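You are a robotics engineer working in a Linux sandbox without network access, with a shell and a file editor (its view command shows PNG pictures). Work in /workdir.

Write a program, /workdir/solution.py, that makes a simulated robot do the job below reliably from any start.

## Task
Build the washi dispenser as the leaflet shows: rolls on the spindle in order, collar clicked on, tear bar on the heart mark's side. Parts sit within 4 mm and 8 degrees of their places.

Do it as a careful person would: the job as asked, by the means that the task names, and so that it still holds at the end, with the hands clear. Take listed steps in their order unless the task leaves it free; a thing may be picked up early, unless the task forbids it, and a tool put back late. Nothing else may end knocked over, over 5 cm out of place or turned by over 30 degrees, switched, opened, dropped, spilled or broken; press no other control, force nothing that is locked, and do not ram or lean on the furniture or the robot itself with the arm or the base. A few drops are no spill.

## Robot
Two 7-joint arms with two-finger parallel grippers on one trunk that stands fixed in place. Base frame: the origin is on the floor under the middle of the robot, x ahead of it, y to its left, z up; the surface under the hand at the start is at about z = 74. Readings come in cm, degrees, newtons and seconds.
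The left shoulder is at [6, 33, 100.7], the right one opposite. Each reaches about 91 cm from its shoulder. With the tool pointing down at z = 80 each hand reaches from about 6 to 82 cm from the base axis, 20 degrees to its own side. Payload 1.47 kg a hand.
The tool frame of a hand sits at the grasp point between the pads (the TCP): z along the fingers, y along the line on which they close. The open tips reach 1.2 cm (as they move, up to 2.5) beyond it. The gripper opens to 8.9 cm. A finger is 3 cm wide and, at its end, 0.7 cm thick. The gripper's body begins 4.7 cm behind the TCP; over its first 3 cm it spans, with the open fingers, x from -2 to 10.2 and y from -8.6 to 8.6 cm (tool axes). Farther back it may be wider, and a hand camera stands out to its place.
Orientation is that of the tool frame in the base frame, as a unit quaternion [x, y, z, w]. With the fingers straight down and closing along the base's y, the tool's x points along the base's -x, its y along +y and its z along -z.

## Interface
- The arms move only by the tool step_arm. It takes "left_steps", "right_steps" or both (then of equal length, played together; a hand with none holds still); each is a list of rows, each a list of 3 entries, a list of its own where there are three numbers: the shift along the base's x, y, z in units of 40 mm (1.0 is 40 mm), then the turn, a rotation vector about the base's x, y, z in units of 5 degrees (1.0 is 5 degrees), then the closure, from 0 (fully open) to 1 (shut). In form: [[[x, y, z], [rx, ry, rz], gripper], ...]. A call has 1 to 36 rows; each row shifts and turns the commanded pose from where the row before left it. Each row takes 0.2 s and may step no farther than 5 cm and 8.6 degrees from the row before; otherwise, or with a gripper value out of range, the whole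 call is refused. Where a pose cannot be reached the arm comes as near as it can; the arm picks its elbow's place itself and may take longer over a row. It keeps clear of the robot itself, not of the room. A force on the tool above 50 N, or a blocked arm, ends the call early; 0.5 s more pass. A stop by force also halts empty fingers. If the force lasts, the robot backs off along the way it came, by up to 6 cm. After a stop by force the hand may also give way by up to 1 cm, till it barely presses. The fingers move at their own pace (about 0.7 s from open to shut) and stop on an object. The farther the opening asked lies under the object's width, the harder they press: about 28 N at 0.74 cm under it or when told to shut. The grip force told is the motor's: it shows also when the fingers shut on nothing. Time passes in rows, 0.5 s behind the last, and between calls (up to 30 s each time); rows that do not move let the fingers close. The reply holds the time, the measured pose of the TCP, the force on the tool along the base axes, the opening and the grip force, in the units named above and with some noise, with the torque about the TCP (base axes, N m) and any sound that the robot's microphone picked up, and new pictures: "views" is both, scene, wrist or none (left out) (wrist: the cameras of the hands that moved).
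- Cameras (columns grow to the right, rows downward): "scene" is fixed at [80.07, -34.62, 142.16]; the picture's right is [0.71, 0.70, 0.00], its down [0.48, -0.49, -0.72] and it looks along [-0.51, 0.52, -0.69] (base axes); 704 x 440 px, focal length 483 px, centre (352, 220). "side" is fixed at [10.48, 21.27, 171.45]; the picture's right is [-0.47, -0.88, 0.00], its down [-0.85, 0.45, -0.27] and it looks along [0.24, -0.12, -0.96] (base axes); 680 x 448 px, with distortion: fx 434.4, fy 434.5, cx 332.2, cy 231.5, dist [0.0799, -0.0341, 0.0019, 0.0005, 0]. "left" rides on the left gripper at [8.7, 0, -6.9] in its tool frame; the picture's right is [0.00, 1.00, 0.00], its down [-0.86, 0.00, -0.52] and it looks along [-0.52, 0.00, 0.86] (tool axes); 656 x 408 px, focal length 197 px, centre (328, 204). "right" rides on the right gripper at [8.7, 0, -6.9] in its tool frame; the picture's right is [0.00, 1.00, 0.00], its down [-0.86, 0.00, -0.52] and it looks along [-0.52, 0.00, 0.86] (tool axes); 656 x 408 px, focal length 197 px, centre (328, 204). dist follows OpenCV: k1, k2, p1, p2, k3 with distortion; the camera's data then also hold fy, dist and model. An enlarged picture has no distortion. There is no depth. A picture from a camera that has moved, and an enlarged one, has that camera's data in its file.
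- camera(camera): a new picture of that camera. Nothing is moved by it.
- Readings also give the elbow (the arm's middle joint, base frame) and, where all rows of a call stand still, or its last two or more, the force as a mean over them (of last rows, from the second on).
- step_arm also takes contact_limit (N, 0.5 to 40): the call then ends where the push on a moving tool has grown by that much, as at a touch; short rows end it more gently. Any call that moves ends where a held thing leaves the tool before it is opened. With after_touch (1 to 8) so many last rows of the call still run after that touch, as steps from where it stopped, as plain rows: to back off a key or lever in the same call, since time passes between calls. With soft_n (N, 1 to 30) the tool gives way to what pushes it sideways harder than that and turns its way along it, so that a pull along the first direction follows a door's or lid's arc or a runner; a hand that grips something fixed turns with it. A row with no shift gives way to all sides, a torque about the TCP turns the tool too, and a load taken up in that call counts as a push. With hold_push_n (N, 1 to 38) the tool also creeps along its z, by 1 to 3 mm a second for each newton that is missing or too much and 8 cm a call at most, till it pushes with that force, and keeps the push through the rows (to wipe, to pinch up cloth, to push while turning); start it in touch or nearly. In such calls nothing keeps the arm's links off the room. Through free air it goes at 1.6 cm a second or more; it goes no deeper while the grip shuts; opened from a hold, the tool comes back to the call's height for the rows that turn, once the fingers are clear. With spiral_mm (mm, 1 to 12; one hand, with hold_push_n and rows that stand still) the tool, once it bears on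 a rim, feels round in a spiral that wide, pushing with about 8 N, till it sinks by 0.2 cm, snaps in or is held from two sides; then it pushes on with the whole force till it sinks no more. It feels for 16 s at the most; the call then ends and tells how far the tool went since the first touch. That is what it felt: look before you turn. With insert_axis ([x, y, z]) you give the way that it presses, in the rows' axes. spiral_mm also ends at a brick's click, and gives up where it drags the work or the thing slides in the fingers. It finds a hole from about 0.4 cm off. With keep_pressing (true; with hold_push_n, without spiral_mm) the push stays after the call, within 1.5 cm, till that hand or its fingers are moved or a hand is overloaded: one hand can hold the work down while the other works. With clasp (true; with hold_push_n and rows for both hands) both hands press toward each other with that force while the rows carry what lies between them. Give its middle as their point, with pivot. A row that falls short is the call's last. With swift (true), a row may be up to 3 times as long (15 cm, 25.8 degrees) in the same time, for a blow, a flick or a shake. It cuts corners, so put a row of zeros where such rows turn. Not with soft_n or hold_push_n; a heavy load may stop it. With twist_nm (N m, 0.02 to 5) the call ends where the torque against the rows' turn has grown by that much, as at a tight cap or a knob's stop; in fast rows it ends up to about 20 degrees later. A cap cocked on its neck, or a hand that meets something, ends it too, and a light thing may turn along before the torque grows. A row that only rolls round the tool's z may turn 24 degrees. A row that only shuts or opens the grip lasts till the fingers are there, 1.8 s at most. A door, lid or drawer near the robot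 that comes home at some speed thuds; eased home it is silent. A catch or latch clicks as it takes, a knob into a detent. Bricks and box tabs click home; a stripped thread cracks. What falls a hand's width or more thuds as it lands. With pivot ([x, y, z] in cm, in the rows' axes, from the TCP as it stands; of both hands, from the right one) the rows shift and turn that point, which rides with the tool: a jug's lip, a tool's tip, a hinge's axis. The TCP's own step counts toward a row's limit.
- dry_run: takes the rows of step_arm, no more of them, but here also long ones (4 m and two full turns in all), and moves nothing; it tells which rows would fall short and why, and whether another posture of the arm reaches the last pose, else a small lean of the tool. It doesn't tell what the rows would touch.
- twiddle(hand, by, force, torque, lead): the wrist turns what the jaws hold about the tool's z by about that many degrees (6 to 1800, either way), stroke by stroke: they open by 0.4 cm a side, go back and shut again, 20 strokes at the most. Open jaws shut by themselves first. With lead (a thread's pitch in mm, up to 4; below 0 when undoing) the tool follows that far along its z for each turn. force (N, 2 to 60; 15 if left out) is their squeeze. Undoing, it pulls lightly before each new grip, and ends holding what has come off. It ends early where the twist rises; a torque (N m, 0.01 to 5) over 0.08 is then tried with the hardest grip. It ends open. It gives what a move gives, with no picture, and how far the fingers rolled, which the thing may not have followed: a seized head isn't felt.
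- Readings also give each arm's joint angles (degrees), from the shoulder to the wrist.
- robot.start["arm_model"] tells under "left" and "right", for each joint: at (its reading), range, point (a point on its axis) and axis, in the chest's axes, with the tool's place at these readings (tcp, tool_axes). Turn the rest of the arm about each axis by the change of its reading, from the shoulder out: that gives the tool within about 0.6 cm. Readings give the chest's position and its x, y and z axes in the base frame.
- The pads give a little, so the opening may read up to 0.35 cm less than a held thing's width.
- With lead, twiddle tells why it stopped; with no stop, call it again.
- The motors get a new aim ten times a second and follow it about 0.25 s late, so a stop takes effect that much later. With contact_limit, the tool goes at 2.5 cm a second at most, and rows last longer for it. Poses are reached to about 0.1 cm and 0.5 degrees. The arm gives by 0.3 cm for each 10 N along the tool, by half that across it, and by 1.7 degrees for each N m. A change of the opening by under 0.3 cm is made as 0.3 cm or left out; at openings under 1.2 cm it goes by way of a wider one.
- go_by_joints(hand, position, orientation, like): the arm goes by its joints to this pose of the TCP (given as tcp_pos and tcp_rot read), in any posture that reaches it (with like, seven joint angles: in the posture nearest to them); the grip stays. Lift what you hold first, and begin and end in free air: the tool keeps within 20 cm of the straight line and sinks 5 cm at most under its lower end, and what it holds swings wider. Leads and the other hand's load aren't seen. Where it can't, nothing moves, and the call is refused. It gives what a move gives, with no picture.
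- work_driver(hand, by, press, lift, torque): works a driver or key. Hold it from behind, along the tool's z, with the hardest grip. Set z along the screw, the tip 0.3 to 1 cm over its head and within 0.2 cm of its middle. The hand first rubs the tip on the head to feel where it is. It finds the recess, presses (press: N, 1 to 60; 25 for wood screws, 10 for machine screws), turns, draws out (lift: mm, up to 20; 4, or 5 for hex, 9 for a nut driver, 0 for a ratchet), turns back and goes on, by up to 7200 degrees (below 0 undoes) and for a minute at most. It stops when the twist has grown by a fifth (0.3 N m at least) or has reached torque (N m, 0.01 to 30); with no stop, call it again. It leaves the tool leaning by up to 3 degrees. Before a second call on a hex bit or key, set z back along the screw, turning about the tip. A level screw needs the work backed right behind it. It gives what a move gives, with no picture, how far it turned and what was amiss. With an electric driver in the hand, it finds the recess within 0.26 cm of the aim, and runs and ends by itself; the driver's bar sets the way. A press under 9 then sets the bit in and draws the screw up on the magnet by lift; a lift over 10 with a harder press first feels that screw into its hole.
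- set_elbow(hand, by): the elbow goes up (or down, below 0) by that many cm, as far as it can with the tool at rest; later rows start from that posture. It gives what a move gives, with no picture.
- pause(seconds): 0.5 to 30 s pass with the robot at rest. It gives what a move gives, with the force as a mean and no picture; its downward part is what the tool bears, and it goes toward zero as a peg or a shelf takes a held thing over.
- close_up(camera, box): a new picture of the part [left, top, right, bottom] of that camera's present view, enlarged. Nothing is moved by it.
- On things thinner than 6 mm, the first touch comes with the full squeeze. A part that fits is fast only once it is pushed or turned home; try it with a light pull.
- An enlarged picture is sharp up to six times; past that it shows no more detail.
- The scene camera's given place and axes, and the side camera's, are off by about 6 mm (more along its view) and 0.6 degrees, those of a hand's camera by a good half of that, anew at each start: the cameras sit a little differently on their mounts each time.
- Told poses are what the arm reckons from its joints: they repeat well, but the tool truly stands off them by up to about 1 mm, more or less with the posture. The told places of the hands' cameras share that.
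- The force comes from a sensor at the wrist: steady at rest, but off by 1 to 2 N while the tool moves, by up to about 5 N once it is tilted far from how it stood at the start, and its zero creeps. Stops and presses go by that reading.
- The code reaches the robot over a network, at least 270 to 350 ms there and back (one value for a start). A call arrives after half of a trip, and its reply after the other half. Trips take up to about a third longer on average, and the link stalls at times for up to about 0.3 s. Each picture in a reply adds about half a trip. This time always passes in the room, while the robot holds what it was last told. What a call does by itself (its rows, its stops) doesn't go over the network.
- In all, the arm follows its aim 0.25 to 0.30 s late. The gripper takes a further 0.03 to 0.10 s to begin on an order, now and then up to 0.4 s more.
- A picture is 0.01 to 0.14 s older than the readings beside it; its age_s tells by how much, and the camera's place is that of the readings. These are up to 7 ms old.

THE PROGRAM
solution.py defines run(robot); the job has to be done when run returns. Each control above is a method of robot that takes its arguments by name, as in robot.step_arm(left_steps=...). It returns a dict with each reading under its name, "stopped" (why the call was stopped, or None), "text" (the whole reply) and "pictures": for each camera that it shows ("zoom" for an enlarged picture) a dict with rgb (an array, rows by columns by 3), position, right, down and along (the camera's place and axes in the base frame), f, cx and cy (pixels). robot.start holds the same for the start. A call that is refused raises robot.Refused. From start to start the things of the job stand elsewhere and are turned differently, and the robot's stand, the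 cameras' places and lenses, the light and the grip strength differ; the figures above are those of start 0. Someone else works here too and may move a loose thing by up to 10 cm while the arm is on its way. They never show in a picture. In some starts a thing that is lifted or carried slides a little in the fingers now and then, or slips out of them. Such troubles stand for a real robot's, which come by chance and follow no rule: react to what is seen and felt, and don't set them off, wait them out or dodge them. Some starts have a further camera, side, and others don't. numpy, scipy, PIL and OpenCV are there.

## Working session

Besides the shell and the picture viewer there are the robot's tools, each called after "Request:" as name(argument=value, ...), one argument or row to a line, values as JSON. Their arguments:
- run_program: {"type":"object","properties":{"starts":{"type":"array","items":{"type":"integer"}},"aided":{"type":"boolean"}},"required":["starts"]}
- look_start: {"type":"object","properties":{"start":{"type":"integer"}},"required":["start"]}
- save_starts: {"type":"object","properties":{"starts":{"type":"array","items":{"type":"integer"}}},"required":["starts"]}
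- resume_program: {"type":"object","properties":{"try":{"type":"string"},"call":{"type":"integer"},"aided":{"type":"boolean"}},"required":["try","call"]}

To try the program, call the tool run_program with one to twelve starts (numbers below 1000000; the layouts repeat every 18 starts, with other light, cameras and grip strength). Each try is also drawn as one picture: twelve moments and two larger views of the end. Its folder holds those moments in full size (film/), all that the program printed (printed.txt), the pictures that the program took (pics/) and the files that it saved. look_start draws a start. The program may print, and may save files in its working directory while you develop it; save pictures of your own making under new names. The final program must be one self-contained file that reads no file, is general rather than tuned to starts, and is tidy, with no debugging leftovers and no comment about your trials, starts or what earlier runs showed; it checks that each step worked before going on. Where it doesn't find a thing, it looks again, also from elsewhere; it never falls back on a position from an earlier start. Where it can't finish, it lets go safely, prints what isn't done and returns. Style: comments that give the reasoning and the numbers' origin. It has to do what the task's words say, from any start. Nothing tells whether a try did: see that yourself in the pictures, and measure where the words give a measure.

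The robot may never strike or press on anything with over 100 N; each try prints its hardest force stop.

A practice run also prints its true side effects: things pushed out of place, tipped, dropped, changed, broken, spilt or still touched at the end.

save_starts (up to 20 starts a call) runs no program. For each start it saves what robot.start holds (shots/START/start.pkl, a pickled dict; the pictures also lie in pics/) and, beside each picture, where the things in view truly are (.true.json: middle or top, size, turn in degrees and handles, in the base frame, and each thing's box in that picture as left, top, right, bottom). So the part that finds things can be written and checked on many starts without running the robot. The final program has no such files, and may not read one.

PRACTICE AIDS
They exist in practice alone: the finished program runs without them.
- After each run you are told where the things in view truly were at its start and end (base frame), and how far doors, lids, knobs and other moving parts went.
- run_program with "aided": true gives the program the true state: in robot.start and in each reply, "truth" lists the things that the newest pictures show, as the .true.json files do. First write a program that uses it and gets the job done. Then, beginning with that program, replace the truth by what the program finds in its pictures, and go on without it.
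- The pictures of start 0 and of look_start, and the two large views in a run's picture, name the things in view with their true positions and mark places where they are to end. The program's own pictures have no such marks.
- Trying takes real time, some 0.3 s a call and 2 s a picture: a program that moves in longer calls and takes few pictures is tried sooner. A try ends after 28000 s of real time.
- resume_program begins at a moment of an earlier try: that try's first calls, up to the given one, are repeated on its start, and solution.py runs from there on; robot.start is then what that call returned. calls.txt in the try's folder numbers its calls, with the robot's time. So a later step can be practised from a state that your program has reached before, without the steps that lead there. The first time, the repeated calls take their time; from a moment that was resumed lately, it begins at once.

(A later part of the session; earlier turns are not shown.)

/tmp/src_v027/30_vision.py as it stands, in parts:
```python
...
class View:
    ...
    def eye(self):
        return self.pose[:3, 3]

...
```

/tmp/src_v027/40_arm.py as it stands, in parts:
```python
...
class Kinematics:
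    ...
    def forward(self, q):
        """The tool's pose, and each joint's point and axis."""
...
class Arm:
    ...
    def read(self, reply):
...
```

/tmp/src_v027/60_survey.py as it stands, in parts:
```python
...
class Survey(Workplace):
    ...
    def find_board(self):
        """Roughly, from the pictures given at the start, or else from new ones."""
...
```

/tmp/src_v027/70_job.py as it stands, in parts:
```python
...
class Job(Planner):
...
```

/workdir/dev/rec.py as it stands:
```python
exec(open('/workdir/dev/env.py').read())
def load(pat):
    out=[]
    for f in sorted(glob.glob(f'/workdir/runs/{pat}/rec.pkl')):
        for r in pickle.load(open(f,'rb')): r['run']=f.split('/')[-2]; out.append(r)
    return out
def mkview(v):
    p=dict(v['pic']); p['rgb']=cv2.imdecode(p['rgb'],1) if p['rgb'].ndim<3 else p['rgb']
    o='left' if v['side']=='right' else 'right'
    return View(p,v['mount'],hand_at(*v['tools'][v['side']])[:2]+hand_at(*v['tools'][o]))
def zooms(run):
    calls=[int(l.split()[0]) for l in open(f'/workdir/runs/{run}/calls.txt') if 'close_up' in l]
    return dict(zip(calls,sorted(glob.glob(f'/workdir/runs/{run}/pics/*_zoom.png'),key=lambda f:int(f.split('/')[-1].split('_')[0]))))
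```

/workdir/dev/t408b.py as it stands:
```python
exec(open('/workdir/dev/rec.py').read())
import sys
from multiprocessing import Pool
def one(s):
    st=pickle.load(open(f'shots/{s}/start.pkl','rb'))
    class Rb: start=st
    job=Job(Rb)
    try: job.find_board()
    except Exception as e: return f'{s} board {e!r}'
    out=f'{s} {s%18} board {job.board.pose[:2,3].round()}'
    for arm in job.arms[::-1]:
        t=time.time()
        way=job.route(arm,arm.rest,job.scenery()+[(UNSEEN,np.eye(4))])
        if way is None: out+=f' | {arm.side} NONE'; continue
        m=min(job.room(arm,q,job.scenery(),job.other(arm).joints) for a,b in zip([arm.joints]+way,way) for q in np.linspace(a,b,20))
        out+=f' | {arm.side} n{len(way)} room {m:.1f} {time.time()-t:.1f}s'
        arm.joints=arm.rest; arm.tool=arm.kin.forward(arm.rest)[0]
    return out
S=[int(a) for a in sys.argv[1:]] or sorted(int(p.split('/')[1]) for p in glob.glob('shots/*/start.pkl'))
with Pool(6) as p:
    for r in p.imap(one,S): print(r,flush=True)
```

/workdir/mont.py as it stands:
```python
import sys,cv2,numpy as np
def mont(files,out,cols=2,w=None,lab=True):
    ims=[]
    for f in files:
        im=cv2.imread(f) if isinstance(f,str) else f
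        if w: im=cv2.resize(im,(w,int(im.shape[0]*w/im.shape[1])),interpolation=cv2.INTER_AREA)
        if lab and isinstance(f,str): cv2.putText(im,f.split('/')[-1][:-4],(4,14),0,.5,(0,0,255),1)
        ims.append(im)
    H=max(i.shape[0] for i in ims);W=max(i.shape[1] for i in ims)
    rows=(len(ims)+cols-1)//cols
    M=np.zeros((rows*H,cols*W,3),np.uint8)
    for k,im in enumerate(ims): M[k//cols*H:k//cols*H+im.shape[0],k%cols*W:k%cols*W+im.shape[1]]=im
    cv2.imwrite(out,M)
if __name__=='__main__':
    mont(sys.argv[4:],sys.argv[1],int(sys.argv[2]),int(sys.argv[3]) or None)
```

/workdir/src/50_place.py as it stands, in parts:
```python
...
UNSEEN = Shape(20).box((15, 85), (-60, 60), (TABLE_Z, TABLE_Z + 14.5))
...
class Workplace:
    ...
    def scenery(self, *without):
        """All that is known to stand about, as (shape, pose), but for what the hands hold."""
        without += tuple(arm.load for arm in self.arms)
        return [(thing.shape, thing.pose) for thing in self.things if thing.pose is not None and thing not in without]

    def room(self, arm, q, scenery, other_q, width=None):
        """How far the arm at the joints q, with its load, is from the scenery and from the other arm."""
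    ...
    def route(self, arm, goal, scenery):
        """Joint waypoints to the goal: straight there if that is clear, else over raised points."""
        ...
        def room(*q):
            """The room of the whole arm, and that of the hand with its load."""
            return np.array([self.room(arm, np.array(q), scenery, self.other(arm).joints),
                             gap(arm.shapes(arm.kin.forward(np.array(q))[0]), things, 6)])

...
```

Request:
save_starts(
  starts=[1008,1026,1044,1062,1019,1037,1055,1073,1058,1076,1023,1041,1059,1025,1043,1061,1011,1029,1017,1035],
)

```text
shots/1008: start.pkl, pics/000_scene.true.json, pics/000_right.true.json, pics/000_left.true.json, pics/000_side.true.json
shots/1026: start.pkl, pics/000_scene.true.json, pics/000_right.true.json, pics/000_left.true.json, pics/000_side.true.json
shots/1044: start.pkl, pics/000_scene.true.json, pics/000_right.true.json, pics/000_left.true.json, pics/000_side.true.json
shots/1062: start.pkl, pics/000_scene.true.json, pics/000_right.true.json, pics/000_left.true.json, pics/000_side.true.json
shots/1019: start.pkl, pics/000_scene.true.json, pics/000_right.true.json, pics/000_left.true.json, pics/000_side.true.json
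shots/1037: start.pkl, pics/000_scene.true.json, pics/000_right.true.json, pics/000_left.true.json, pics/000_side.true.json
shots/1055: start.pkl, pics/000_scene.true.json, pics/000_right.true.json, pics/000_left.true.json, pics/000_side.true.json
shots/1073: start.pkl, pics/000_scene.true.json, pics/000_right.true.json, pics/000_left.true.json, pics/000_side.true.json
shots/1058: start.pkl, pics/000_scene.true.json, pics/000_right.true.json, pics/000_left.true.json, pics/000_side.true.json
shots/1076: start.pkl, pics/000_scene.true.json, pics/000_right.true.json, pics/000_left.true.json, pics/000_side.true.json
shots/1023: start.pkl, pics/000_scene.true.json, pics/000_right.true.json, pics/000_left.true.json, pics/000_side.true.json
shots/1041: start.pkl, pics/000_scene.true.json, pics/000_right.true.json, pics/000_left.true.json, pics/000_side.true.json
shots/1059: start.pkl, pics/000_scene.true.json, pics/000_right.true.json, pics/000_left.true.json, pics/000_side.true.json
shots/1025: start.pkl, pics/000_scene.true.json, pics/000_right.true.json, pics/000_left.true.json, pics/000_side.true.json
shots/1043: start.pkl, pics/000_scene.true.json, pics/000_right.true.json, pics/000_left.true.json, pics/000_side.true.json
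shots/1061: start.pkl, pics/000_scene.true.json, pics/000_right.true.json, pics/000_left.true.json, pics/000_side.true.json
shots/1011: start.pkl, pics/000_scene.true.json, pics/000_right.true.json, pics/000_left.true.json, pics/000_side.true.json
shots/1029: start.pkl, pics/000_scene.true.json, pics/000_right.true.json, pics/000_left.true.json, pics/000_side.true.json
shots/1017: start.pkl, pics/000_scene.true.json, pics/000_right.true.json, pics/000_left.true.json, pics/000_side.true.json
shots/1035: start.pkl, pics/000_scene.true.json, pics/000_right.true.json, pics/000_left.true.json, pics/000_side.true.json
```

```bash
cd /workdir; OMP_NUM_THREADS=1 python3 dev/t408b.py 1008 1026 1044 1062 1019 1037 1055 1073 1058 1076 1023 1041 1059 1025 1043 1061 1011 1029 1017 1035; python3 mont.py v/s1.jpg 2 656 shots/997/pics/000_right.png shots/997/pics/000_left.png shots/1039/pics/000_right.png shots/1039/pics/000_left.png; ls shots/997/pics; grep -h TROUBLE runs/027_start{401,404,405,406,411}/log.txt
```

```text
1008 0 board [39. 12.] | right n1 room 2.5 0.6s | left n1 room 3.0 0.5s
1026 0 board [39. 12.] | right n2 room 2.0 1.2s | left n1 room 3.0 0.5s
1044 board AttributeError("type object 'Rb' has no attribute 'Refused'")
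1062 0 board [39. 12.] | right n3 room 2.4 5.7s | left n1 room 3.0 0.5s
1019 11 board [39. 12.] | right n3 room 2.1 4.1s | left n1 room 3.0 0.5s
1037 11 board [39. 12.] | right n3 room 2.5 4.0s | left n1 room 3.0 0.6s
1055 11 board [39. 12.] | right n3 room 2.4 5.8s | left n1 room 3.0 0.5s
1073 11 board [40. 12.] | right n3 room 1.0 4.0s | left n1 room 3.0 0.5s
1058 14 board [39. 12.] | right n3 room 1.9 4.6s | left n1 room 3.0 0.6s
1076 14 board [39. 12.] | right n3 room 3.0 3.5s | left n2 room -3.3 0.8s
1023 15 board [55. -4.] | right n2 room 0.7 0.6s | left n1 room 3.0 0.5s
1041 15 board [54. -3.] | right n1 room 3.0 0.5s | left n1 room 3.0 0.5s
1059 15 board [55. -3.] | right n1 room 3.0 0.5s | left n1 room 3.0 0.5s
1025 17 board [49.  7.] | right n1 room 3.0 0.5s | left n1 room 3.0 0.5s
1043 17 board [49.  7.] | right n2 room 1.5 0.8s | left n1 room 3.0 0.5s
1061 17 board [49.  7.] | right n1 room 3.0 0.5s | left n1 room 0.0 0.3s
1011 3 board [54. -3.] | right n1 room 3.0 0.5s | left n1 room 3.0 0.5s
1029 3 board [54. -4.] | right n1 room 3.0 0.4s | left n1 room 3.0 0.3s
1017 9 board [48.  7.] | right n1 room 3.0 0.2s | left n1 room 3.0 0.1s
1035 9 board [49.  7.] | right n1 room 3.0 0.2s | left n1 room 3.0 0.1s
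000_left.json
000_left.png
000_left.true.json
000_right.json
000_right.png
000_right.true.json
000_scene.json
000_scene.png
000_scene.true.json
000_side.json
000_side.png
000_side.true.json
[701s #348] TROUBLE the tear bar has left the fingers
[738s #366] TROUBLE the tear bar has left the fingers
[140s #65] TROUBLE the spindle has left the fingers
[182s #80] TROUBLE the right hand was stopped 0.7 cm short
[121s #55] TROUBLE the spindle is no longer where it was
[541s #265] TROUBLE the first cheek has left the fingers
```

```bash
cd /workdir; sed -n 1,340p src/70_job.py
```

```text
# ------------------------------------------------------------------ planning

class Joint:
    """Where a part goes: its place in a host, into which it is lowered from straight above.

    It first meets the host at mouth above its place and is measured at hover above it. It may be let go
    up to slide above its place, and is pressed home with push newtons.
    """

    def __init__(self, part, host, place, mouth, hover, slide=0.0, push=8.0):
        self.part, self.host, self.place = part, host, place
        self.mouth, self.hover, self.slide, self.push = mouth, hover, slide, push

    @property
    def pose(self):
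        return self.host.pose @ self.place

    def error(self):
        """How far the part is beside its place, above it, and turned from it."""
        goal = self.part.kind.nearest(self.part.pose, self.pose)
        off = self.part.pose[:3, 3] - goal[:3, 3]
        return np.hypot(off[0], off[1]), off[2], apart(self.part.pose, goal)[1]

    def made(self):
        """The task allows 4 mm and 8 degrees. A roll that hangs on the barrel is pushed down by what follows."""
        beside, above, turned = self.error()
        return beside < 0.33 and turned < 6 and -0.4 < above < (self.mouth - 1.2 if self.part.kind is ROLLS else 0.33)


def crowding(shapes, scenery):
    """A cost for coming near things: none from 1.5 cm on, and out of the question under 1 mm."""
    gaps = np.array([gap(shapes, [thing], 1.5) for thing in scenery])
    return np.inf if gaps.min() < 0.1 else (0.4 / gaps - 0.4 / 1.5).sum()


def backed(T, by):
    return T @ pose(-by * Z)


def loosened(width):
    """The opening that lets a part go. Under 1.2 cm the gripper would first open wider of itself."""
    return max(width + 0.8, 1.3)


def sweep(T, width, opening):
    """The room that a hand takes up as it comes open and closes, or as it opens and leaves."""
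    return hand_at(T, width) + hand_at(T, opening) + hand_at(backed(T, 2.5), opening)


# Where a part may pass from hand to hand: over the half of the board that has no holders, in the board's frame.
MEETING_SPOTS = list(itertools.product((-7, 3), (-17, -4), (10, 16, 23)))


class Planner(Survey):
    """Chooses hands, grasps and viewpoints."""

    def __init__(self, robot):
        super().__init__(robot)
        self.tried = []         # hands and tool poses used in the present step, so that another try differs

    def staleness(self, arm, T):
        return sum(arm is who and apart(T, there)[0] < 3 and apart(T, there)[1] < 25 for who, there in self.tried)

    def plan_place(self, arm, joint, hold, width, joints=None):
        """The best way to bring a part that is held like this to its place: (cost, joints, tool pose, height)."""
        part, scenery = joint.part, self.scenery(joint.part)

        def candidate(spin):
            seat = joint.pose @ spin @ inv(hold)
            yield np.inf if seat[2, 2] > -0.3 else 0
            # The first rolls are let go above their places: the spindle's pin would meet the palm.
            for height in span(0, joint.slide, 0.3):
                T = shifted(seat, height * Z)
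                if gap(hand_at(T, width)[1:], scenery) > 0.45:
                    break
            costs = height / 4 + self.staleness(arm, T)
            costs += crowding(hand_at(T, loosened(width)) + hand_at(backed(T, 3), loosened(width)), scenery)
            yield costs
            q, cost = arm.kin.posture(shifted(seat, joint.hover * Z), (T, backed(T, 5)))
            yield cost
            yield 0 if joints is None else 0.2 * np.abs(q - joints).max()
            yield 0 if self.room(arm, q, scenery, self.other(arm).rest, width) > 0.5 else np.inf
            return costs + cost, q, T, height

        return cheapest(candidate(spin) for spin in part.kind.spins) or (np.inf, None, None, None)

    def plan_handover(self, giver, joint, hold, width):
        """The best way to pass a part that is held like this to the other hand, such that it can be built in.

        Returns the cost, the giver's joints, the taker's joints, its grasp and the part's likeness for that.
        """
        part, taker, scenery, giving = joint.part, self.other(giver), self.scenery(joint.part), inv(hold)
        in_the_way = sweep(giving, width, loosened(width))

        @functools.lru_cache(None)
        def placing(grasp):
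            return self.plan_place(taker, joint, inv(grasp.tool), grasp.width)[0]

        def meeting(taking, spot, yaw):
            # The hands form a V, each on its own side, low over the board in case the part should fall.
            cost = spot[2] / 5 + abs(yaw) / 40
            yield cost
            a, b = giving[:3, 2], taking[:3, 2]
            across = turn(yaw * Z) @ unit(taker.kin.points[0] - giver.kin.points[0])
            T = pose(carry(self.board.pose, spot), Rotation.align_vectors([-Z, across], [a + b, a - b])[0].as_matrix())
            yield self.staleness(giver, T @ giving)
            yield 0 if gap([(part.shape, T)] + hand_at(T @ giving, width) + hand_at(T @ taking, OPEN), scenery) > 2.5 else np.inf
            q_giver, giver_cost = giver.kin.posture(T @ giving, [backed(T @ giving, 5)])
            yield giver_cost
            q_taker, taker_cost = taker.kin.posture(backed(T @ taking, 8), [T @ taking])
            yield taker_cost
            yield 0 if min(self.room(giver, q_giver, scenery, q_taker, width),
                           self.room(taker, q_taker, scenery, q_giver)) > 1 else np.inf
            return cost + giver_cost + taker_cost, q_giver, q_taker

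        def candidate(grasp, likeness):
            taking = likeness @ grasp.tool
            spread = angle(giving[:3, 2], taking[:3, 2])
            cost = grasp.cost + abs(spread - 80) / 30 if 45 < spread < 150 else np.inf
            yield cost
            tight = crowding(sweep(taking, grasp.width, grasp.width + 1.8), in_the_way)
            yield tight
            yield placing(grasp)
            yield 2.5       # a meeting costs more than that, so one is planned only for a grasp that can still win
            best = cheapest(meeting(taking, spot, yaw) for spot in MEETING_SPOTS for yaw in (0, -35, 35))
            yield best[0] - 2.5 if best else np.inf
            return cost + tight + placing(grasp) + best[0], *best[1:], grasp, likeness

        return (cheapest(candidate(*case) for case in itertools.product(part.kind.grasps, part.kind.likenesses))
                or (np.inf, None, None, None, None))

    def plan_pick(self, joint):
        """The best way to take a part up such that it can be built in: (arm, joints, grasp, likeness, opening)."""
        part, scenery, turns = joint.part, self.scenery(joint.part), joint.part.kind.likenesses

        @functools.lru_cache(None)
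        def onward(plan, arm, grasp):
            return plan(arm, joint, inv(grasp.tool), grasp.width)[:2]

        @functools.lru_cache(None)
        def tightness(grasp, k):
            T = part.pose @ turns[k] @ grasp.tool
            return min((crowding(sweep(T, grasp.width, opening), scenery) + 1.2 / (opening - grasp.width), opening)
                       for opening in (grasp.width + 1.8, loosened(grasp.width)))

        def candidate(arm, grasp, k):
            T = part.pose @ turns[k] @ grasp.tool
            yield grasp.cost + (1 + T[2, 2] if T[2, 2] < -0.3 else np.inf)
            yield self.staleness(arm, T)
            cost, opening = tightness(grasp, k)
            yield cost
            q, cost = arm.kin.posture(backed(T, 6), (T, shifted(T, 6 * Z)))
            yield cost
            yield 0 if self.room(arm, q, self.scenery(), self.other(arm).rest, OPEN) > 0.6 else np.inf
            cost, there = onward(self.plan_place, arm, grasp)
            if there is None:
                yield 15        # passing the part to the other hand is the last resort
                cost, there = onward(self.plan_handover, arm, grasp)
                cost /= 10
            yield cost
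            yield 0.1 * np.abs(there - q).max()
            return arm, q, grasp, turns[k], opening

        return cheapest(candidate(*case) for case in itertools.product(self.arms, part.kind.grasps, range(len(turns))))

    def plan_shift(self, part):
        """The best way to shift a part into the open with the shut fingers, from behind it or from on top of it.

        Returns the arm, its joints, the tool's pose at the start, the shift, and whether it is from behind.
        """
        scenery, middle = self.scenery(part), carry(part.pose, part.shape.middle)
        things, points = self.scenery(part, self.board, *self.surroundings), carry(part.pose, part.shape.wire) - middle

        @functools.lru_cache(None)
        def path(azimuth, length):
            by = length * turn(azimuth * Z) @ X
            gaps = [gap([(part.shape, shifted(part.pose, share * by + 0.15 * Z))], things, 4) for share in span(0, 1, 0.1)]
            # It ends well on the board, but can't be shifted up onto it.
            on_board = [(np.abs(carry(inv(self.board.pose), point)[:2]) < BOARD.wire.max(0)[:2] - margin).all()
                        for point, margin in ((middle, 0), (middle + by, 3))]
            if on_board[0] != on_board[1] or carry(inv(self.board.pose), middle + by)[0] < TABLE_FRONT + 6:
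                return np.inf
            return length / 4 + 6 / (0.5 + max(gaps[-1], 0)) + 10 * max(0, min(gaps[0], 0.3) - min(gaps))

        def candidate(arm, azimuth, length, yaw, behind):
            ahead = turn(azimuth * Z) @ X
            if behind:
                # The tips start 2 cm short of it, a millimetre over what it lies on, flat side first if they can.
                start = ((points @ ahead).min() - 2) * ahead + (points[:, 2].min() + 0.1) * Z
                yield abs(np.cos(np.radians(yaw)))
            else:
                # The rubber tips hold a plate better than the board does, but only one that lies flat.
                start = CHEEK_T / 2 * Z
                yield np.inf if part.kind.round else 2 + 100 * (1 - abs(part.pose[2, 1]))
            T, by = pose(middle + start + tip(0) * Z, turn((azimuth + yaw) * Z) @ DOWN), (length + behind) * ahead
            yield path(azimuth, length) + 3 * self.staleness(arm, shifted(T, by))
            stroke = [shifted(T, share * by + 0.3 * Z) for share in span(0, 1, 0.2)]
            yield crowding([shape for there in stroke for shape in hand_at(there, 0)], scenery)
            q, cost = arm.kin.posture(backed(T, 6), (T, shifted(T, by)))
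            yield cost
            yield 0 if self.room(arm, q, self.scenery(), self.other(arm).rest, OPEN) > 0.6 else np.inf
            return arm, q, T, by, behind

        cases = itertools.product(self.arms, range(0, 360, 15), (4, 7, 10, 14), range(0, 360, 45), (True, False))
        return cheapest(candidate(*case) for case in cases)

    def post_observer(self, arm, joint, tools):
        """Bring the other hand's camera to where it sees the joint across this hand's line of sight."""
        observer, part = self.other(arm), joint.part
        held = tools[0] @ arm.hold
        target = (carry(held, part.shape.middle) + joint.pose[:3, 3]) / 2
        own = heading(carry(tools[0], CAMERA_AT) - target)
        scenery, holder = self.scenery(), [shape for T in tools for shape in arm.shapes(T)]
        screens = self.screens_of() + arm.shapes(tools[0])

        def candidate(azimuth, elevation, distance, aim):
            yield 2 * (1 - abs(np.sin(np.radians(azimuth - own)))) + elevation / 40 + distance / 20 + abs(aim) / 50
            T = observer.vantage(target, azimuth, elevation, distance, aim)
            eye, hand = carry(T, CAMERA_AT), hand_at(T, OPEN)
            for shape, at in ((part.shape, held), (joint.host.shape, joint.host.pose)):
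                points = carry(at, shape.outline(carry(inv(at), eye))[::4, :3])
                seen = in_sight(points, eye, [screen for screen in screens if screen[0] is not shape] + hand[:1])
                yield 3 * (1 - seen.mean())
            yield 0 if gap(hand, scenery + holder) > 2.5 else np.inf
            q, cost = observer.kin.posture(T)
            yield cost
            yield 0.2 * np.abs(q - observer.joints).max() if self.room(observer, q, scenery, arm.joints) > 2 else np.inf
            yield 0 if self.route(observer, q, scenery) else np.inf
            return q

        q = cheapest(candidate(*case) for case in itertools.product(range(0, 360, 20), (25, 40, 55), (25, 33), (0, 14)))
        if q is None:
            self.make_way(arm)
            return []
        return [observer] if self.go(observer, q, False) else []


# ------------------------------------------------------------------ the job

SEEN = 0.35     # the score from which a shape counts as seen where it was expected


class Job(Planner):
    def __init__(self, robot):
        super().__init__(robot)
        self.taken_at = None    # the joints and the tool's pose of the last pick
        self.pressed_in_vain = False

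    # -------------------------------------------------- measuring a joint

    def picture(self, arm, joint):
        near = carry(joint.host.pose, joint.host.shape.wire)
        near = near[np.linalg.norm(near - joint.pose[:3, 3], axis=1) < 11]
        return self.look(arm, np.vstack([near, carry(joint.part.pose, joint.part.shape.wire)]), 0.8)

    def part_fit(self, part, wide=1.0):
        for arm in self.arms:
            if arm.load is part:
                # A roll takes up about half of what the fingers close beyond its width, the pads the rest.
                shape = ROLL.squeezed(0.5 - arm.width / (4 * ROLL_R)) if part.kind is ROLLS else part.shape
                # Between the pads a part can slide and pivot, but only in their plane.
                return Fit(shape, part.pose, [0.4 * wide, 0.1, 0.4 * wide, 1, 4 * wide, 1], arm.tool[:3, :3],
                           carry(arm.tool, (tip(arm.width) - 0.8) * Z))
        return part.kind.fit(part.shape, part.pose, 0.25 * wide, 2 * wide)

    def sight(self, joint, views, wide=1.0):
        """Measure the part and its host against each other, from the same pictures; returns both fits."""
        part, host = joint.part, joint.host
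        # The spindle can wobble in the stand; the other hosts lie level.
        turns = [1.5, 1.5, 0.01] if host is self.spindle else [0.3, 0.3, wide]

        def fits():
            return [self.part_fit(part, wide), Fit(host.shape, host.pose, [0.25 * wide, 0.25 * wide, 0.15] + turns)]

        screens = [self.screens_of(part), self.screens_of(part, host) + [(part.shape, part.pose)]]
        both = fits()
        for view in views:
            for fit, alone, hiding in zip(both, fits(), screens):
                if alone.settle([view], hiding).score > SEEN:
                    fit.matches += alone.matches
        for slack in (2.5, 1.6, 1.3):
            # The two arms' told poses disagree by a millimetre or two.
            adjust(both, views[1:], [0.15] * 3 + [0.25] * 3)
            screens[1][-1] = part.shape, both[0].pose
            for fit, hiding in zip(both, screens):
                fit.match(views, hiding, slack)
        return both

    def confirm(self, joint, views):
        """Whether the pictures show the part in its place."""
        part, host = self.sight(joint, views)
        if min(part.score, host.score) < SEEN:
            return False
        joint.part.pose, joint.host.pose = part.pose, host.pose
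        return joint.made()

    def look_round(self, joint, azimuth):
        """Pictures of a joint from two sides."""
        views = []
        for side in (azimuth, azimuth + 90):
            arm = self.look_from_above(self.arms, joint.pose[:3, 3], side + np.array([0, 20, -20, 180]), 50, 29)
            if arm:
                views.append(self.picture(arm, joint))
        return views

    # -------------------------------------------------- handling

    def grip(self, arm, part, grasp, opening):
        """From a few centimetres before the part, go in and close on it."""
        T = part.pose @ grasp.tool
        arm.ask(opening)
        arm.move(backed(T, 4), 0.5, contact_limit=6)
        if grasp.by_edges:
            # So thin a part leaves no room for an error in height: feel for what it lies on.
            arm.move(backed(T, 0.5), 0.5, contact_limit=6)
            arm.line(backed(T, -0.5), 0.05, contact_limit=3)
        else:
            arm.move(T, 0.5, contact_limit=6)
        arm.open_to(grasp.width - grasp.squeeze)
        if not arm.grips(grasp.width):
            raise Trouble(f"the fingers closed to {arm.width:.1f} cm on the {part.name}")
        # Closing has drawn the part to the middle between the pads.
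        hold = inv(arm.tool) @ part.pose
        arm.take(part, shifted(hold, (inv(grasp.tool) - hold)[1, 3] * Y))

    def pick(self, joint):
        """Take the part up. It is looked at again from just above, in case it has been moved."""
        part = joint.part
        for _ in range(3):
            plan = self.plan_pick(joint)
            if plan is None:
                self.shift(part)
                raise Trouble(f"the fingers had no room at the {part.name}")
            arm, q, grasp, likeness, opening = plan
            before = part.pose = part.pose @ likeness
            self.make_way(arm)
            self.travel(arm, q)
            fit, view = self.examine(arm, part, before)
```

```bash
cd /workdir; sed -n 341,700p src/70_job.py
```

```text
            self.tried.append((arm, before @ grasp.tool))
            if fit.score < part.kind.sure or (part.kind is ROLLS and self.roll_at(view, fit.pose) is not part):
                raise Trouble(f"the {part.name} is no longer where it was")
            part.pose = self.grounded(part, fit.pose, view.eye)
            T = part.pose @ grasp.tool
            distance, turning = apart(before, part.pose)
            if distance < 1.5 and turning < 20 and crowding(hand_at(T, opening), self.scenery(part)) < np.inf:
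                break
        else:
            raise Trouble(f"the fingers have no room at the {part.name}")
        self.grip(arm, part, grasp, opening)
        self.taken_at = q, T
        arm.move(shifted(arm.tool, 2.5 * Z), 0.4, contact_limit=15)
        arm.move(shifted(arm.aim, 4 * Z))
        return arm

    def shift(self, part):
        """Shift a part out of a tight spot."""
        plan = self.plan_shift(part)
        if plan is None:
            return
        arm, q, T, by, behind = plan
        self.tried.append((arm, shifted(T, by)))
        self.make_way(arm)
        self.travel(arm, q)
        arm.open_to(0)
        if behind:
            arm.line(T, 0.2, contact_limit=4)
            arm.line(shifted(arm.aim, by), 0.4, contact_limit=6)       # a part slides at under 1 N; more is a jam
        else:
            arm.line(shifted(T, -1.0 * Z), 0.2, contact_limit=4)
            arm.line(shifted(arm.aim, by), 0.4, hold_push_n=7)
            arm.aim = arm.tool
        part.pose = shifted(part.pose, (arm.tool - T)[:3, 3] * (1, 1, 0))
        arm.line(shifted(arm.tool, 5 * Z), 0.5)
        arm.open_to(OPEN)

    def hand_over(self, giver, joint):
        """Pass the held part to the other hand, which takes it the way it has to be held."""
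        part, taker = joint.part, self.other(giver)
        for _ in range(3):
            _, q_giver, q_taker, grasp, likeness = self.plan_handover(giver, joint, giver.hold, giver.width)
            if q_giver is None:
                break
            giver.take(part, giver.hold @ likeness)
            self.make_way(giver)
            self.travel(giver, q_giver)
            planned = part.pose
            fit = self.part_fit(part, 1.5).settle([self.look(giver, carry(planned, part.shape.wire), 1.5)])
            if fit.score > SEEN:
                giver.take(part, inv(giver.tool) @ fit.pose)
            distance, turning = apart(planned, part.pose)
            if distance > 0.7 or turning > 7:
                continue
            self.tried.append((giver, giver.tool))
            if not self.go(taker, q_taker, False):
                continue
            fit = self.examine(taker, part, part.pose, 0.2, 1.5)[0]
            if fit.score > SEEN:
                part.pose = fit.pose
                self.grip(taker, part, grasp, grasp.width + 1.8)
                self.let_go(giver)
                lowest = carry(part.pose, part.shape.wire)[:, 2].min()
                self.taken_at = q_taker, shifted(taker.tool, (BOARD_Z - lowest) * Z)
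                self.make_way(taker)
                return taker
        self.put_back(giver)
        raise Trouble(f"the {part.name} can't be built in as it was held")

    def bring(self, arm, joint):
        """Carry the held part over its place and measure both there.

        Returns the tool's pose for letting go, the part's height then, and the hands whose cameras look on.
        """
        part, misses = joint.part, 0
        for _ in range(5):
            cost, q, T, height = self.plan_place(arm, joint, arm.hold, arm.width, arm.joints)
            if q is None:
                raise Trouble(f"the {part.name} has shifted too far in the fingers")
            self.travel(arm, q)
            eyes = [arm] + self.post_observer(arm, joint, (arm.tool, T, backed(T, 5)))
            held, host = self.sight(joint, [self.picture(eye, joint) for eye in eyes], 1 + misses)
            if held.score > SEEN:
                arm.take(part, inv(arm.tool) @ held.pose)
            if min(held.score, host.score) < SEEN:
                self.tried.append((arm, T))
                misses += 1
                if misses < 3:
                    continue
                if host.score < SEEN and joint.host in self.parts:
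                    joint.host.lose()
                elif held.score < SEEN:
                    self.put_back(arm)
                break
            joint.host.pose = host.pose
            goal = shifted(part.kind.nearest(part.pose, joint.pose) @ inv(arm.hold), height * Z)
            distance, turning = apart(goal, T)
            if distance < 0.6 and turning < 4:
                return goal, height, eyes
        raise Trouble(f"the {part.name} and its place can't be made out")

    def lower(self, arm, joint, goal, height):
        """Down into the joint, feeling for contact; tells whether the part went in."""
        part, bias = joint.part, np.zeros(3)
        mouth = shifted(goal, (joint.mouth - height) * Z)
        for above in (0.9, 0.3):
            # The arm settles up to 1 mm off its aim, but much the same all the way down: aim off by that.
            T = shifted(mouth, above * Z)
            if not arm.line(shifted(T, bias), 0.5, contact_limit=4):
                return False
            bias += (T - arm.tool)[:3, 3] * (1, 1, 0)
        if part.kind is ROLLS:
            # So light a grip may slip before it feels the barrel's rim, so look whether the roll has passed it.
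            arm.line(shifted(mouth, bias - 0.9 * Z), 0.12, contact_limit=4)
            fit = self.part_fit(part).settle([self.look(arm, carry(part.pose, ROLL.wire), 1)], self.screens_of())
            if fit.score < SEEN or fit.pose[2, 3] > joint.pose[2, 3] + joint.mouth - 0.55:
                return False
            arm.line(shifted(goal, bias - 0.1 * Z), 0.3, contact_limit=5)
            return True
        # The arm gives by up to 0.06 cm a newton, so the aim lies that much below the seat.
        arm.line(shifted(goal, bias - 0.08 * joint.push * Z), 0.2, contact_limit=joint.push)
        if 0.25 < arm.tool[2, 3] - goal[2, 3] < joint.mouth + 0.15:
            # It stands on the rim. The joints have under 0.5 mm of play, so feel round for the opening.
            arm.rows(arm.still(3), hold_push_n=joint.push, spiral_mm=2, insert_axis=[0, 0, -1])
            arm.aim = arm.tool
        return arm.tool[2, 3] - goal[2, 3] < 0.25

    def let_go(self, arm):
        arm.load = None
        arm.open_to(loosened(arm.width))
        arm.move(backed(arm.tool, 5), 0.5, contact_limit=10)
        arm.open_to(OPEN)

    def put_back(self, arm):
        """Set the held part down where it was taken from."""
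        part, (q, T) = arm.load, self.taken_at
        self.travel(arm, q)
        arm.line(shifted(T, 3.5 * Z), 0.5, contact_limit=4)
        arm.line(T, 0.2, contact_limit=4)
        self.let_go(arm)
        part.lose()

    # -------------------------------------------------- the steps

    def insert(self, joint):
        part = joint.part
        seat = part.kind.nearest(part.pose, joint.pose)
        part.places = [shifted(seat, above * Z) for above in span(0, joint.mouth + 0.4, 1.3)] + part.places[-1:]
        arm = next((arm for arm in self.arms if arm.load is part), None) or self.pick(joint)
        if self.plan_place(arm, joint, arm.hold, arm.width)[1] is None:
            arm = self.hand_over(arm, joint)
        for _ in range(3):
            goal, height, eyes = self.bring(arm, joint)
            seat = part.kind.nearest(part.pose, joint.pose)
            if self.lower(arm, joint, goal, height):
                break
            self.tried.append((arm, goal))
            arm.move(shifted(goal, (joint.hover - height) * Z), 0.6)
        else:
            raise Trouble(f"the {part.name} doesn't go in")
        self.let_go(arm)
        part.pose = seat
        if not self.confirm(joint, [self.picture(eye, joint) for eye in eyes]):
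            raise Trouble(f"the {part.name} isn't seen in its place")
        self.make_way(arm)

    def build_in(self, joint):
        part, host = joint.part, joint.host
        if part.pose is None or host.pose is None:
            self.search([part, host])
        # After a mishap the part may be in its place all the same.
        beside, above, _ = joint.error()
        near = beside < 1 and above < joint.mouth and not any(arm.load for arm in self.arms)
        if not (near and self.confirm(joint, self.look_round(joint, 45 * len(self.tried)))):
            self.insert(joint)
        if part is self.collar:
            self.click_collar()
        if host is not self.stand:
            # From here on the two are one thing.
            host.shape = LOADED if part is self.collar else host.shape.joined(part.shape, joint.place)
            self.built.append(joint)
            self.parts.remove(part)
            part.pose = None

    def click_collar(self):
        """Press on the collar with both fingertips, astride the pin: in the pads it would slip before it snaps."""
        width = 1.7
        top = Joint(self.collar, self.spindle, pose((BARREL_END + COLLAR_H + 0.6) * Z), 0, 3.5)
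        hold = inv(pose(tip(width) * Z, DOWN))
        plans = {arm: self.plan_place(arm, top, hold, width, arm.joints) for arm in self.arms}
        arm = min(plans, key=lambda arm: plans[arm][0] + apart(arm.tool, top.pose)[0] / 10)
        _, q, T, _ = plans[arm]
        if q is None:
            raise Trouble("the collar can't be reached")
        self.tried.append((arm, T))
        self.make_way(arm)
        self.travel(arm, q)
        arm.open_to(width)
        arm.move(T, 0.5, contact_limit=5)
        arm.line(shifted(T, -1.2 * Z), 0.15, contact_limit=4)
        snapped = False
        for push in (25, 30, 36):       # push fits take up to 30 N
            arm.rows(arm.still(8), hold_push_n=push)
            snapped = arm.heard("snap")
            if snapped:
                break
        arm.line(shifted(arm.aim, 6.5 * Z), 0.5)
        arm.aim = arm.tool
        snapped = snapped and not arm.heard("pop")
        arm.open_to(OPEN)
        if not snapped:
            if self.pressed_in_vain:
                self.collar.pose = self.collar.pose @ pose(R=turn(180 * X))     # then it must be upside down
            self.pressed_in_vain = not self.pressed_in_vain
            raise Trouble("the collar hasn't clicked on")
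        self.spindle.kind, self.spindle.places = LOADEDS, []

    def check_dispenser(self):
        """With the hands away: is each part that was set into the base still in its place?"""
        joints = [joint for joint in self.built if joint.host is self.base]
        whole, place, astray = self.base.shape, self.base.pose, []
        joints[2].part.pose = joints[2].pose
        views = self.look_round(joints[2], 135 + 30 * len(self.tried))
        self.tried.append((None, np.eye(4)))
        joints[2].part.pose = None
        for joint in joints:
            # Each part is measured against all the rest.
            self.base.shape = functools.reduce(lambda shape, other: shape.joined(other.part.shape, other.place),
                                               [other for other in joints if other is not joint], BASE)
            joint.part.pose = joint.pose
            if not self.confirm(joint, [copy.copy(view) for view in views]):
                astray.append(joint.part.name)
            joint.part.pose, self.base.shape, self.base.pose = None, whole, place
        if astray:
            raise Trouble("not seen in place: " + ", ".join(astray))

    def steps(self):
        """The leaflet's steps in their order, each with its name."""
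        def step(name, *joint, **options):
            return name, functools.partial(self.build_in, Joint(*joint, **options))

        spindle, base = self.spindle, self.base
        steps = [("find the kit", self.survey), step("stand the spindle up", spindle, self.stand, ON_STAND, 1.35, 3.3)]
        for k, roll in enumerate(self.rolls):
            seat = FLANGE_TOP + (k + 0.5) * ROLL_H
            steps.append(step(f"thread the {roll.name}", roll, spindle, pose(seat * Z), BARREL_END + ROLL_H / 2 - seat,
                              PIN_END + 2.6 - seat, slide=max(1.5 - seat, 0)))
        return steps + [
            step("click the collar on", self.collar, spindle, pose((BARREL_END + COLLAR_H / 2) * Z), PIN_END - BARREL_END, 5),
            ("find the heart mark", self.find_heart),
            step("set the first cheek in", self.cheeks[0], base, pose(-SLOT_Y * Y), TAB, 3.3, push=12),
            step("set the second cheek in", self.cheeks[1], base, pose(SLOT_Y * Y), TAB, 3.3, push=12),
            # As on the leaflet's plan: with the heart in front, the flange is on the left.
            step("lay the spindle in the notches", spindle, base, pose((NOTCH_X, 0, NOTCH_Z + PIN_R), turn(90 * X)), 3.2, 4.8),
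            step("set the tear bar in", self.bar, base, pose((SLIT_X, 0, SLIT_Z + BAR_H / 2), turn(90 * Z)),
                 SLIT_TOP - SLIT_Z, 3.1, push=10),
            ("check the dispenser", self.check_dispenser)]

    # -------------------------------------------------- when a step goes wrong

    def withdraw(self):
        """Take the hands away from whatever they are near, the way they came."""
        for arm in sorted(self.arms, key=lambda arm: arm.load is not None):
            arm.rows(arm.still(1))
            if gap(arm.shapes(), self.scenery() + self.other(arm).shapes()) < 2:
                part = arm.load
                if part and not arm.line(shifted(arm.tool, 5 * Z), 0.5, contact_limit=15):
                    arm.load = None
                    part.lose()
                if not arm.load:
                    arm.open_to(loosened(arm.width))
                    arm.line(backed(arm.tool, 5), 0.5, contact_limit=10)
            self.rise(arm)
            if not arm.load and arm.width < OPEN - 0.5:
                arm.open_to(OPEN)

    def recover(self):
        """Anything loose may have been moved, so all of it is looked for anew."""
        self.withdraw()
        if self.board.pose is not None:
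            self.follow_board()
            stood = self.spindle.pose is not None and apart(self.spindle.pose, self.stand.pose @ ON_STAND)[0] < 1
            kept = [self.base] + [self.spindle] * int(stood and self.spindle.shape is not SPINDLE) + [arm.load for arm in self.arms]
            for part in self.parts:
                if part not in kept:
                    part.lose()
            if self.missing():
                self.search([])

    def insist(self, action):
        """Try a step till it works, eight times at most."""
        self.tried = []
        for attempt in range(8):
            try:
                if attempt:
                    self.recover()
                action()
                return True
            except Trouble as trouble:
                print(trouble)
        return False

    def clear_hands(self):
        self.withdraw()
        for arm in self.arms:
            if arm.load:
                self.put_back(arm)
        for arm in self.arms:
            self.travel(arm, arm.rest, unseen=True)


def run(robot):
    job = Job(robot)
    steps = job.steps()
    while steps and job.insist(steps[0][1]):
        del steps[0]
    for _ in range(3):
        try:
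            job.clear_hands()
            break
        except Trouble as trouble:
            print(trouble)
    print("Not done: " + "; ".join(name for name, _ in steps) if steps else "The dispenser is built.")
```

View /workdir/v/s1.jpg

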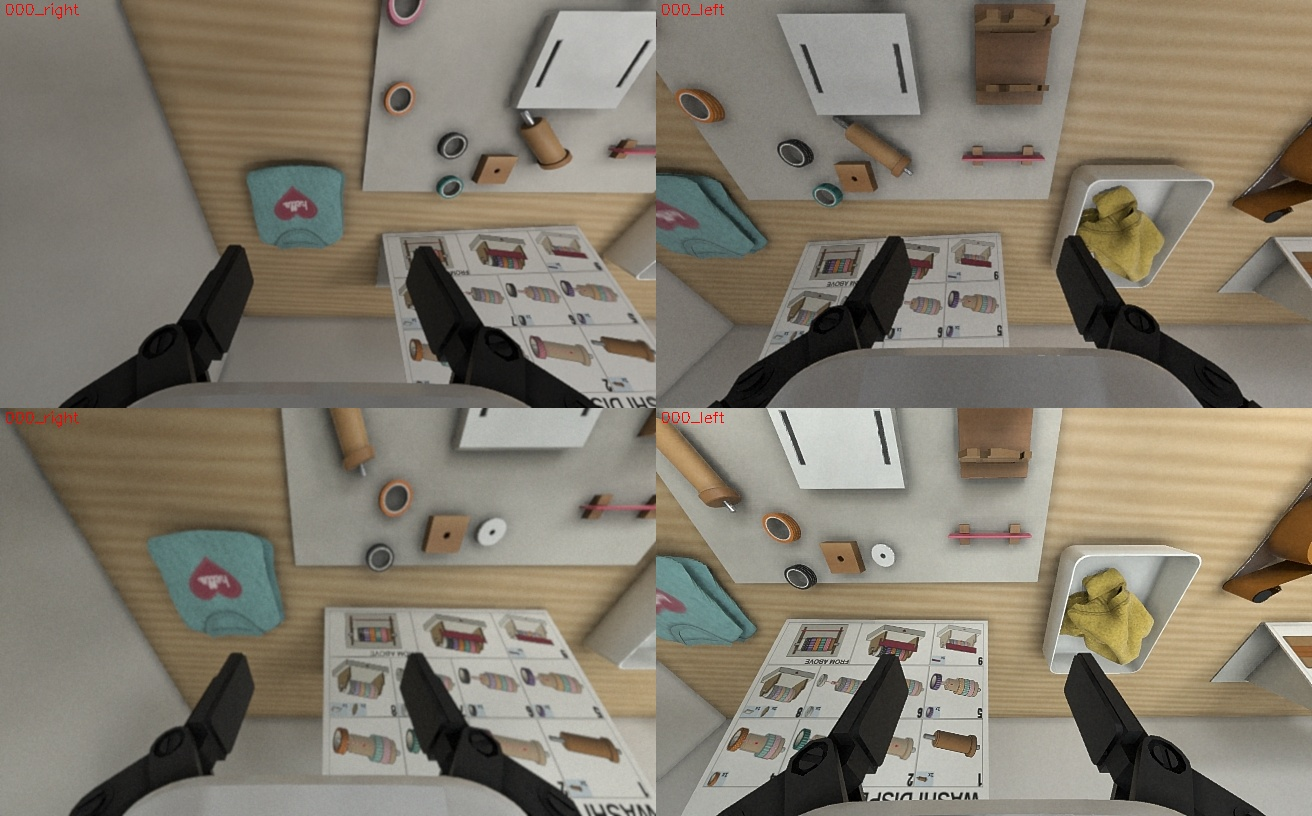

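```bash
cd /workdir; cat > dev/t1076.py <<'E'
exec(open('/workdir/dev/rec.py').read())
for s in (1076,1061):
    st=pickle.load(open(f'shots/{s}/start.pkl','rb'))
    class Rb: start=st
    job=Job(Rb); job.find_board()
    arm=job.arms[0]; o=job.arms[1]; 
    print(s,np.degrees(arm.joints),arm.tool[:3,3],arm.kin.forward(arm.joints)[1][3],st['left_elbow'], 'other',np.degrees(o.joints),o.tool[:3,3])
    o.joints=o.rest
    sc=job.scenery()+[(UNSEEN,np.eye(4))]
    names=[t.name for t in job.things if t.pose is not None]+['unseen']
    way=job.route(arm,arm.rest,sc)
    for a,b in zip([arm.joints]+way,way):
      for q in np.linspace(a,b,6):
        rs=[job.room(arm,q,[x],o.rest) for x in sc]
        print('  ',np.degrees(q).round(), names[int(np.argmin(rs))], round(min(rs),2), arm.kin.forward(q)[0][:3,3])
E
python3 dev/t1076.py; sed -n 70,89p src/20_parts.py
```

```text
1076 [-104.4  -74.4   46.8  116.3   53.   118.1  123.4] [ 41.34  33.82 107.67] [ 16.48   7.58 112.05] [16.52, 7.61, 112.01] other [  37.1   -7.2    4.2  104.6    0.4   82.6 -138.9] [ 38.98  -3.77 109.01]
   [-104.  -74.   47.  116.   53.  118.  123.] plinth -3.29 [ 41.32  33.85 107.68]
   [-109.  -71.   49.  111.   53.  118.  124.] plinth -1.43 [ 43.23  35.41 108.52]
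   [-113.  -68.   52.  106.   53.  117.  124.] plinth 0.21 [ 45.05  37.05 109.4 ]
   [-117.  -65.   54.  101.   54.  117.  125.] plinth 1.62 [ 46.77  38.76 110.36]
   [-121.  -62.   56.   96.   54.  116.  125.] table 3.0 [ 48.36  40.53 111.44]
   [-125.  -58.   59.   91.   54.  116.  126.] table 3.0 [ 49.81  42.33 112.67]
   [-125.  -58.   59.   91.   54.  116.  126.] table 3.0 [ 49.81  42.33 112.67]
   [-100.  -55.   47.   99.   43.  111.  101.] plinth 0.59 [ 44.28  35.67 117.73]
   [-75. -52.  35. 107.  32. 106.  76.] plinth -2.27 [ 38.17  32.87 120.06]
   [-50. -49.  23. 115.  22. 101.  50.] plinth 1.03 [ 33.76  32.89 119.26]
   [-25. -45.  12. 123.  11.  96.  25.] table 3.0 [ 31.97  33.58 115.56]
   [  0. -42.   0. 131.   0.  91.  -0.] table 3.0 [ 31.99  33.02 109.71]
1061 [-68.  -38.3  59.4 125.5  33.   78.5 157.6] [ 45.07  28.59 100.24] [  4.17  16.41 125.35] [4.2, 16.4, 125.3] other [  30.4   -5.    -0.1  110.6    0.    74.5 -149.7] [ 45.13 -10.14 103.91]
   [-68. -38.  59. 126.  33.  78. 158.] plinth 0.01 [ 45.06  28.66 100.23]
   [-54. -39.  48. 127.  26.  81. 126.] plinth 1.32 [ 42.16  28.32 103.94]
   [-41. -40.  36. 128.  20.  84.  95.] table 3.0 [ 39.14  28.62 106.93]
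   [-27. -41.  24. 129.  13.  86.  63.] table 3.0 [ 36.28  29.59 108.97]
   [-14. -41.  12. 130.   7.  89.  32.] table 3.0 [ 33.84  31.13 109.91]
   [ -0. -42.  -0. 131.   0.  91.   0.] table 3.0 [ 32.   33.  109.7]
BOARD = (Shape(0.5).box((-15, 15), (-28, 28), (-1, 0)).frame((-15, 15), (-28, 28), 0)
         .frame((-11, -1), (15, 24), 1.7).frame((7.5, 12.5), (-8, -3), 1.8))

# The leaflet, a sheet 42 cm wide that leans back by 30 degrees; the origin in the middle of its foot.
LEAFLET = Shape(0.6).prism([(0, 0), (15.3, 26.5), (19.3, 0)], -21, 21, (0, 2, 1))
LEAFLET.line((0, -21, 0.3), (0, 21, 0.3))
for y in (-21, 21):
    LEAFLET.line((0, y, 0), (11.5, y, 20))

# The table. Round the board, in its frame: the room to leave to other people's things beside its far
# corners, the table's front edge, and the walls to the right and behind with 2 cm to spare.
TABLE = Shape(20).box((0, 120), (-80, 80), (TABLE_Z - 5, TABLE_Z))
NEIGHBOURS = [Shape(0.6).box((8, 35), (31, 55), (-1, 6)).box((11.5, 31), (34.5, 52), (-1, 10)),
              Shape(0.6).box((9, 30), (-52, -30.5), (-1, 3.5))]
TABLE_FRONT, WALL_Y = -20, -60
WALLS = Shape(20).box((-90, 80), (-80, WALL_Y), (-1, 120)).box((58, 80), (-80, 120), (-1, 120))

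# The leaflet's steps 2 to 6, from the flange up, with each roll's colour relative to its white core.
ROLL_COLOURS = {"pink": (0.94, 0.61, 0.74), "teal": (0.25, 0.64, 0.65), "orange": (0.95, 0.59, 0.30),
                "purple": (0.54, 0.43, 0.76), "black": (0.29, 0.29, 0.32)}
```

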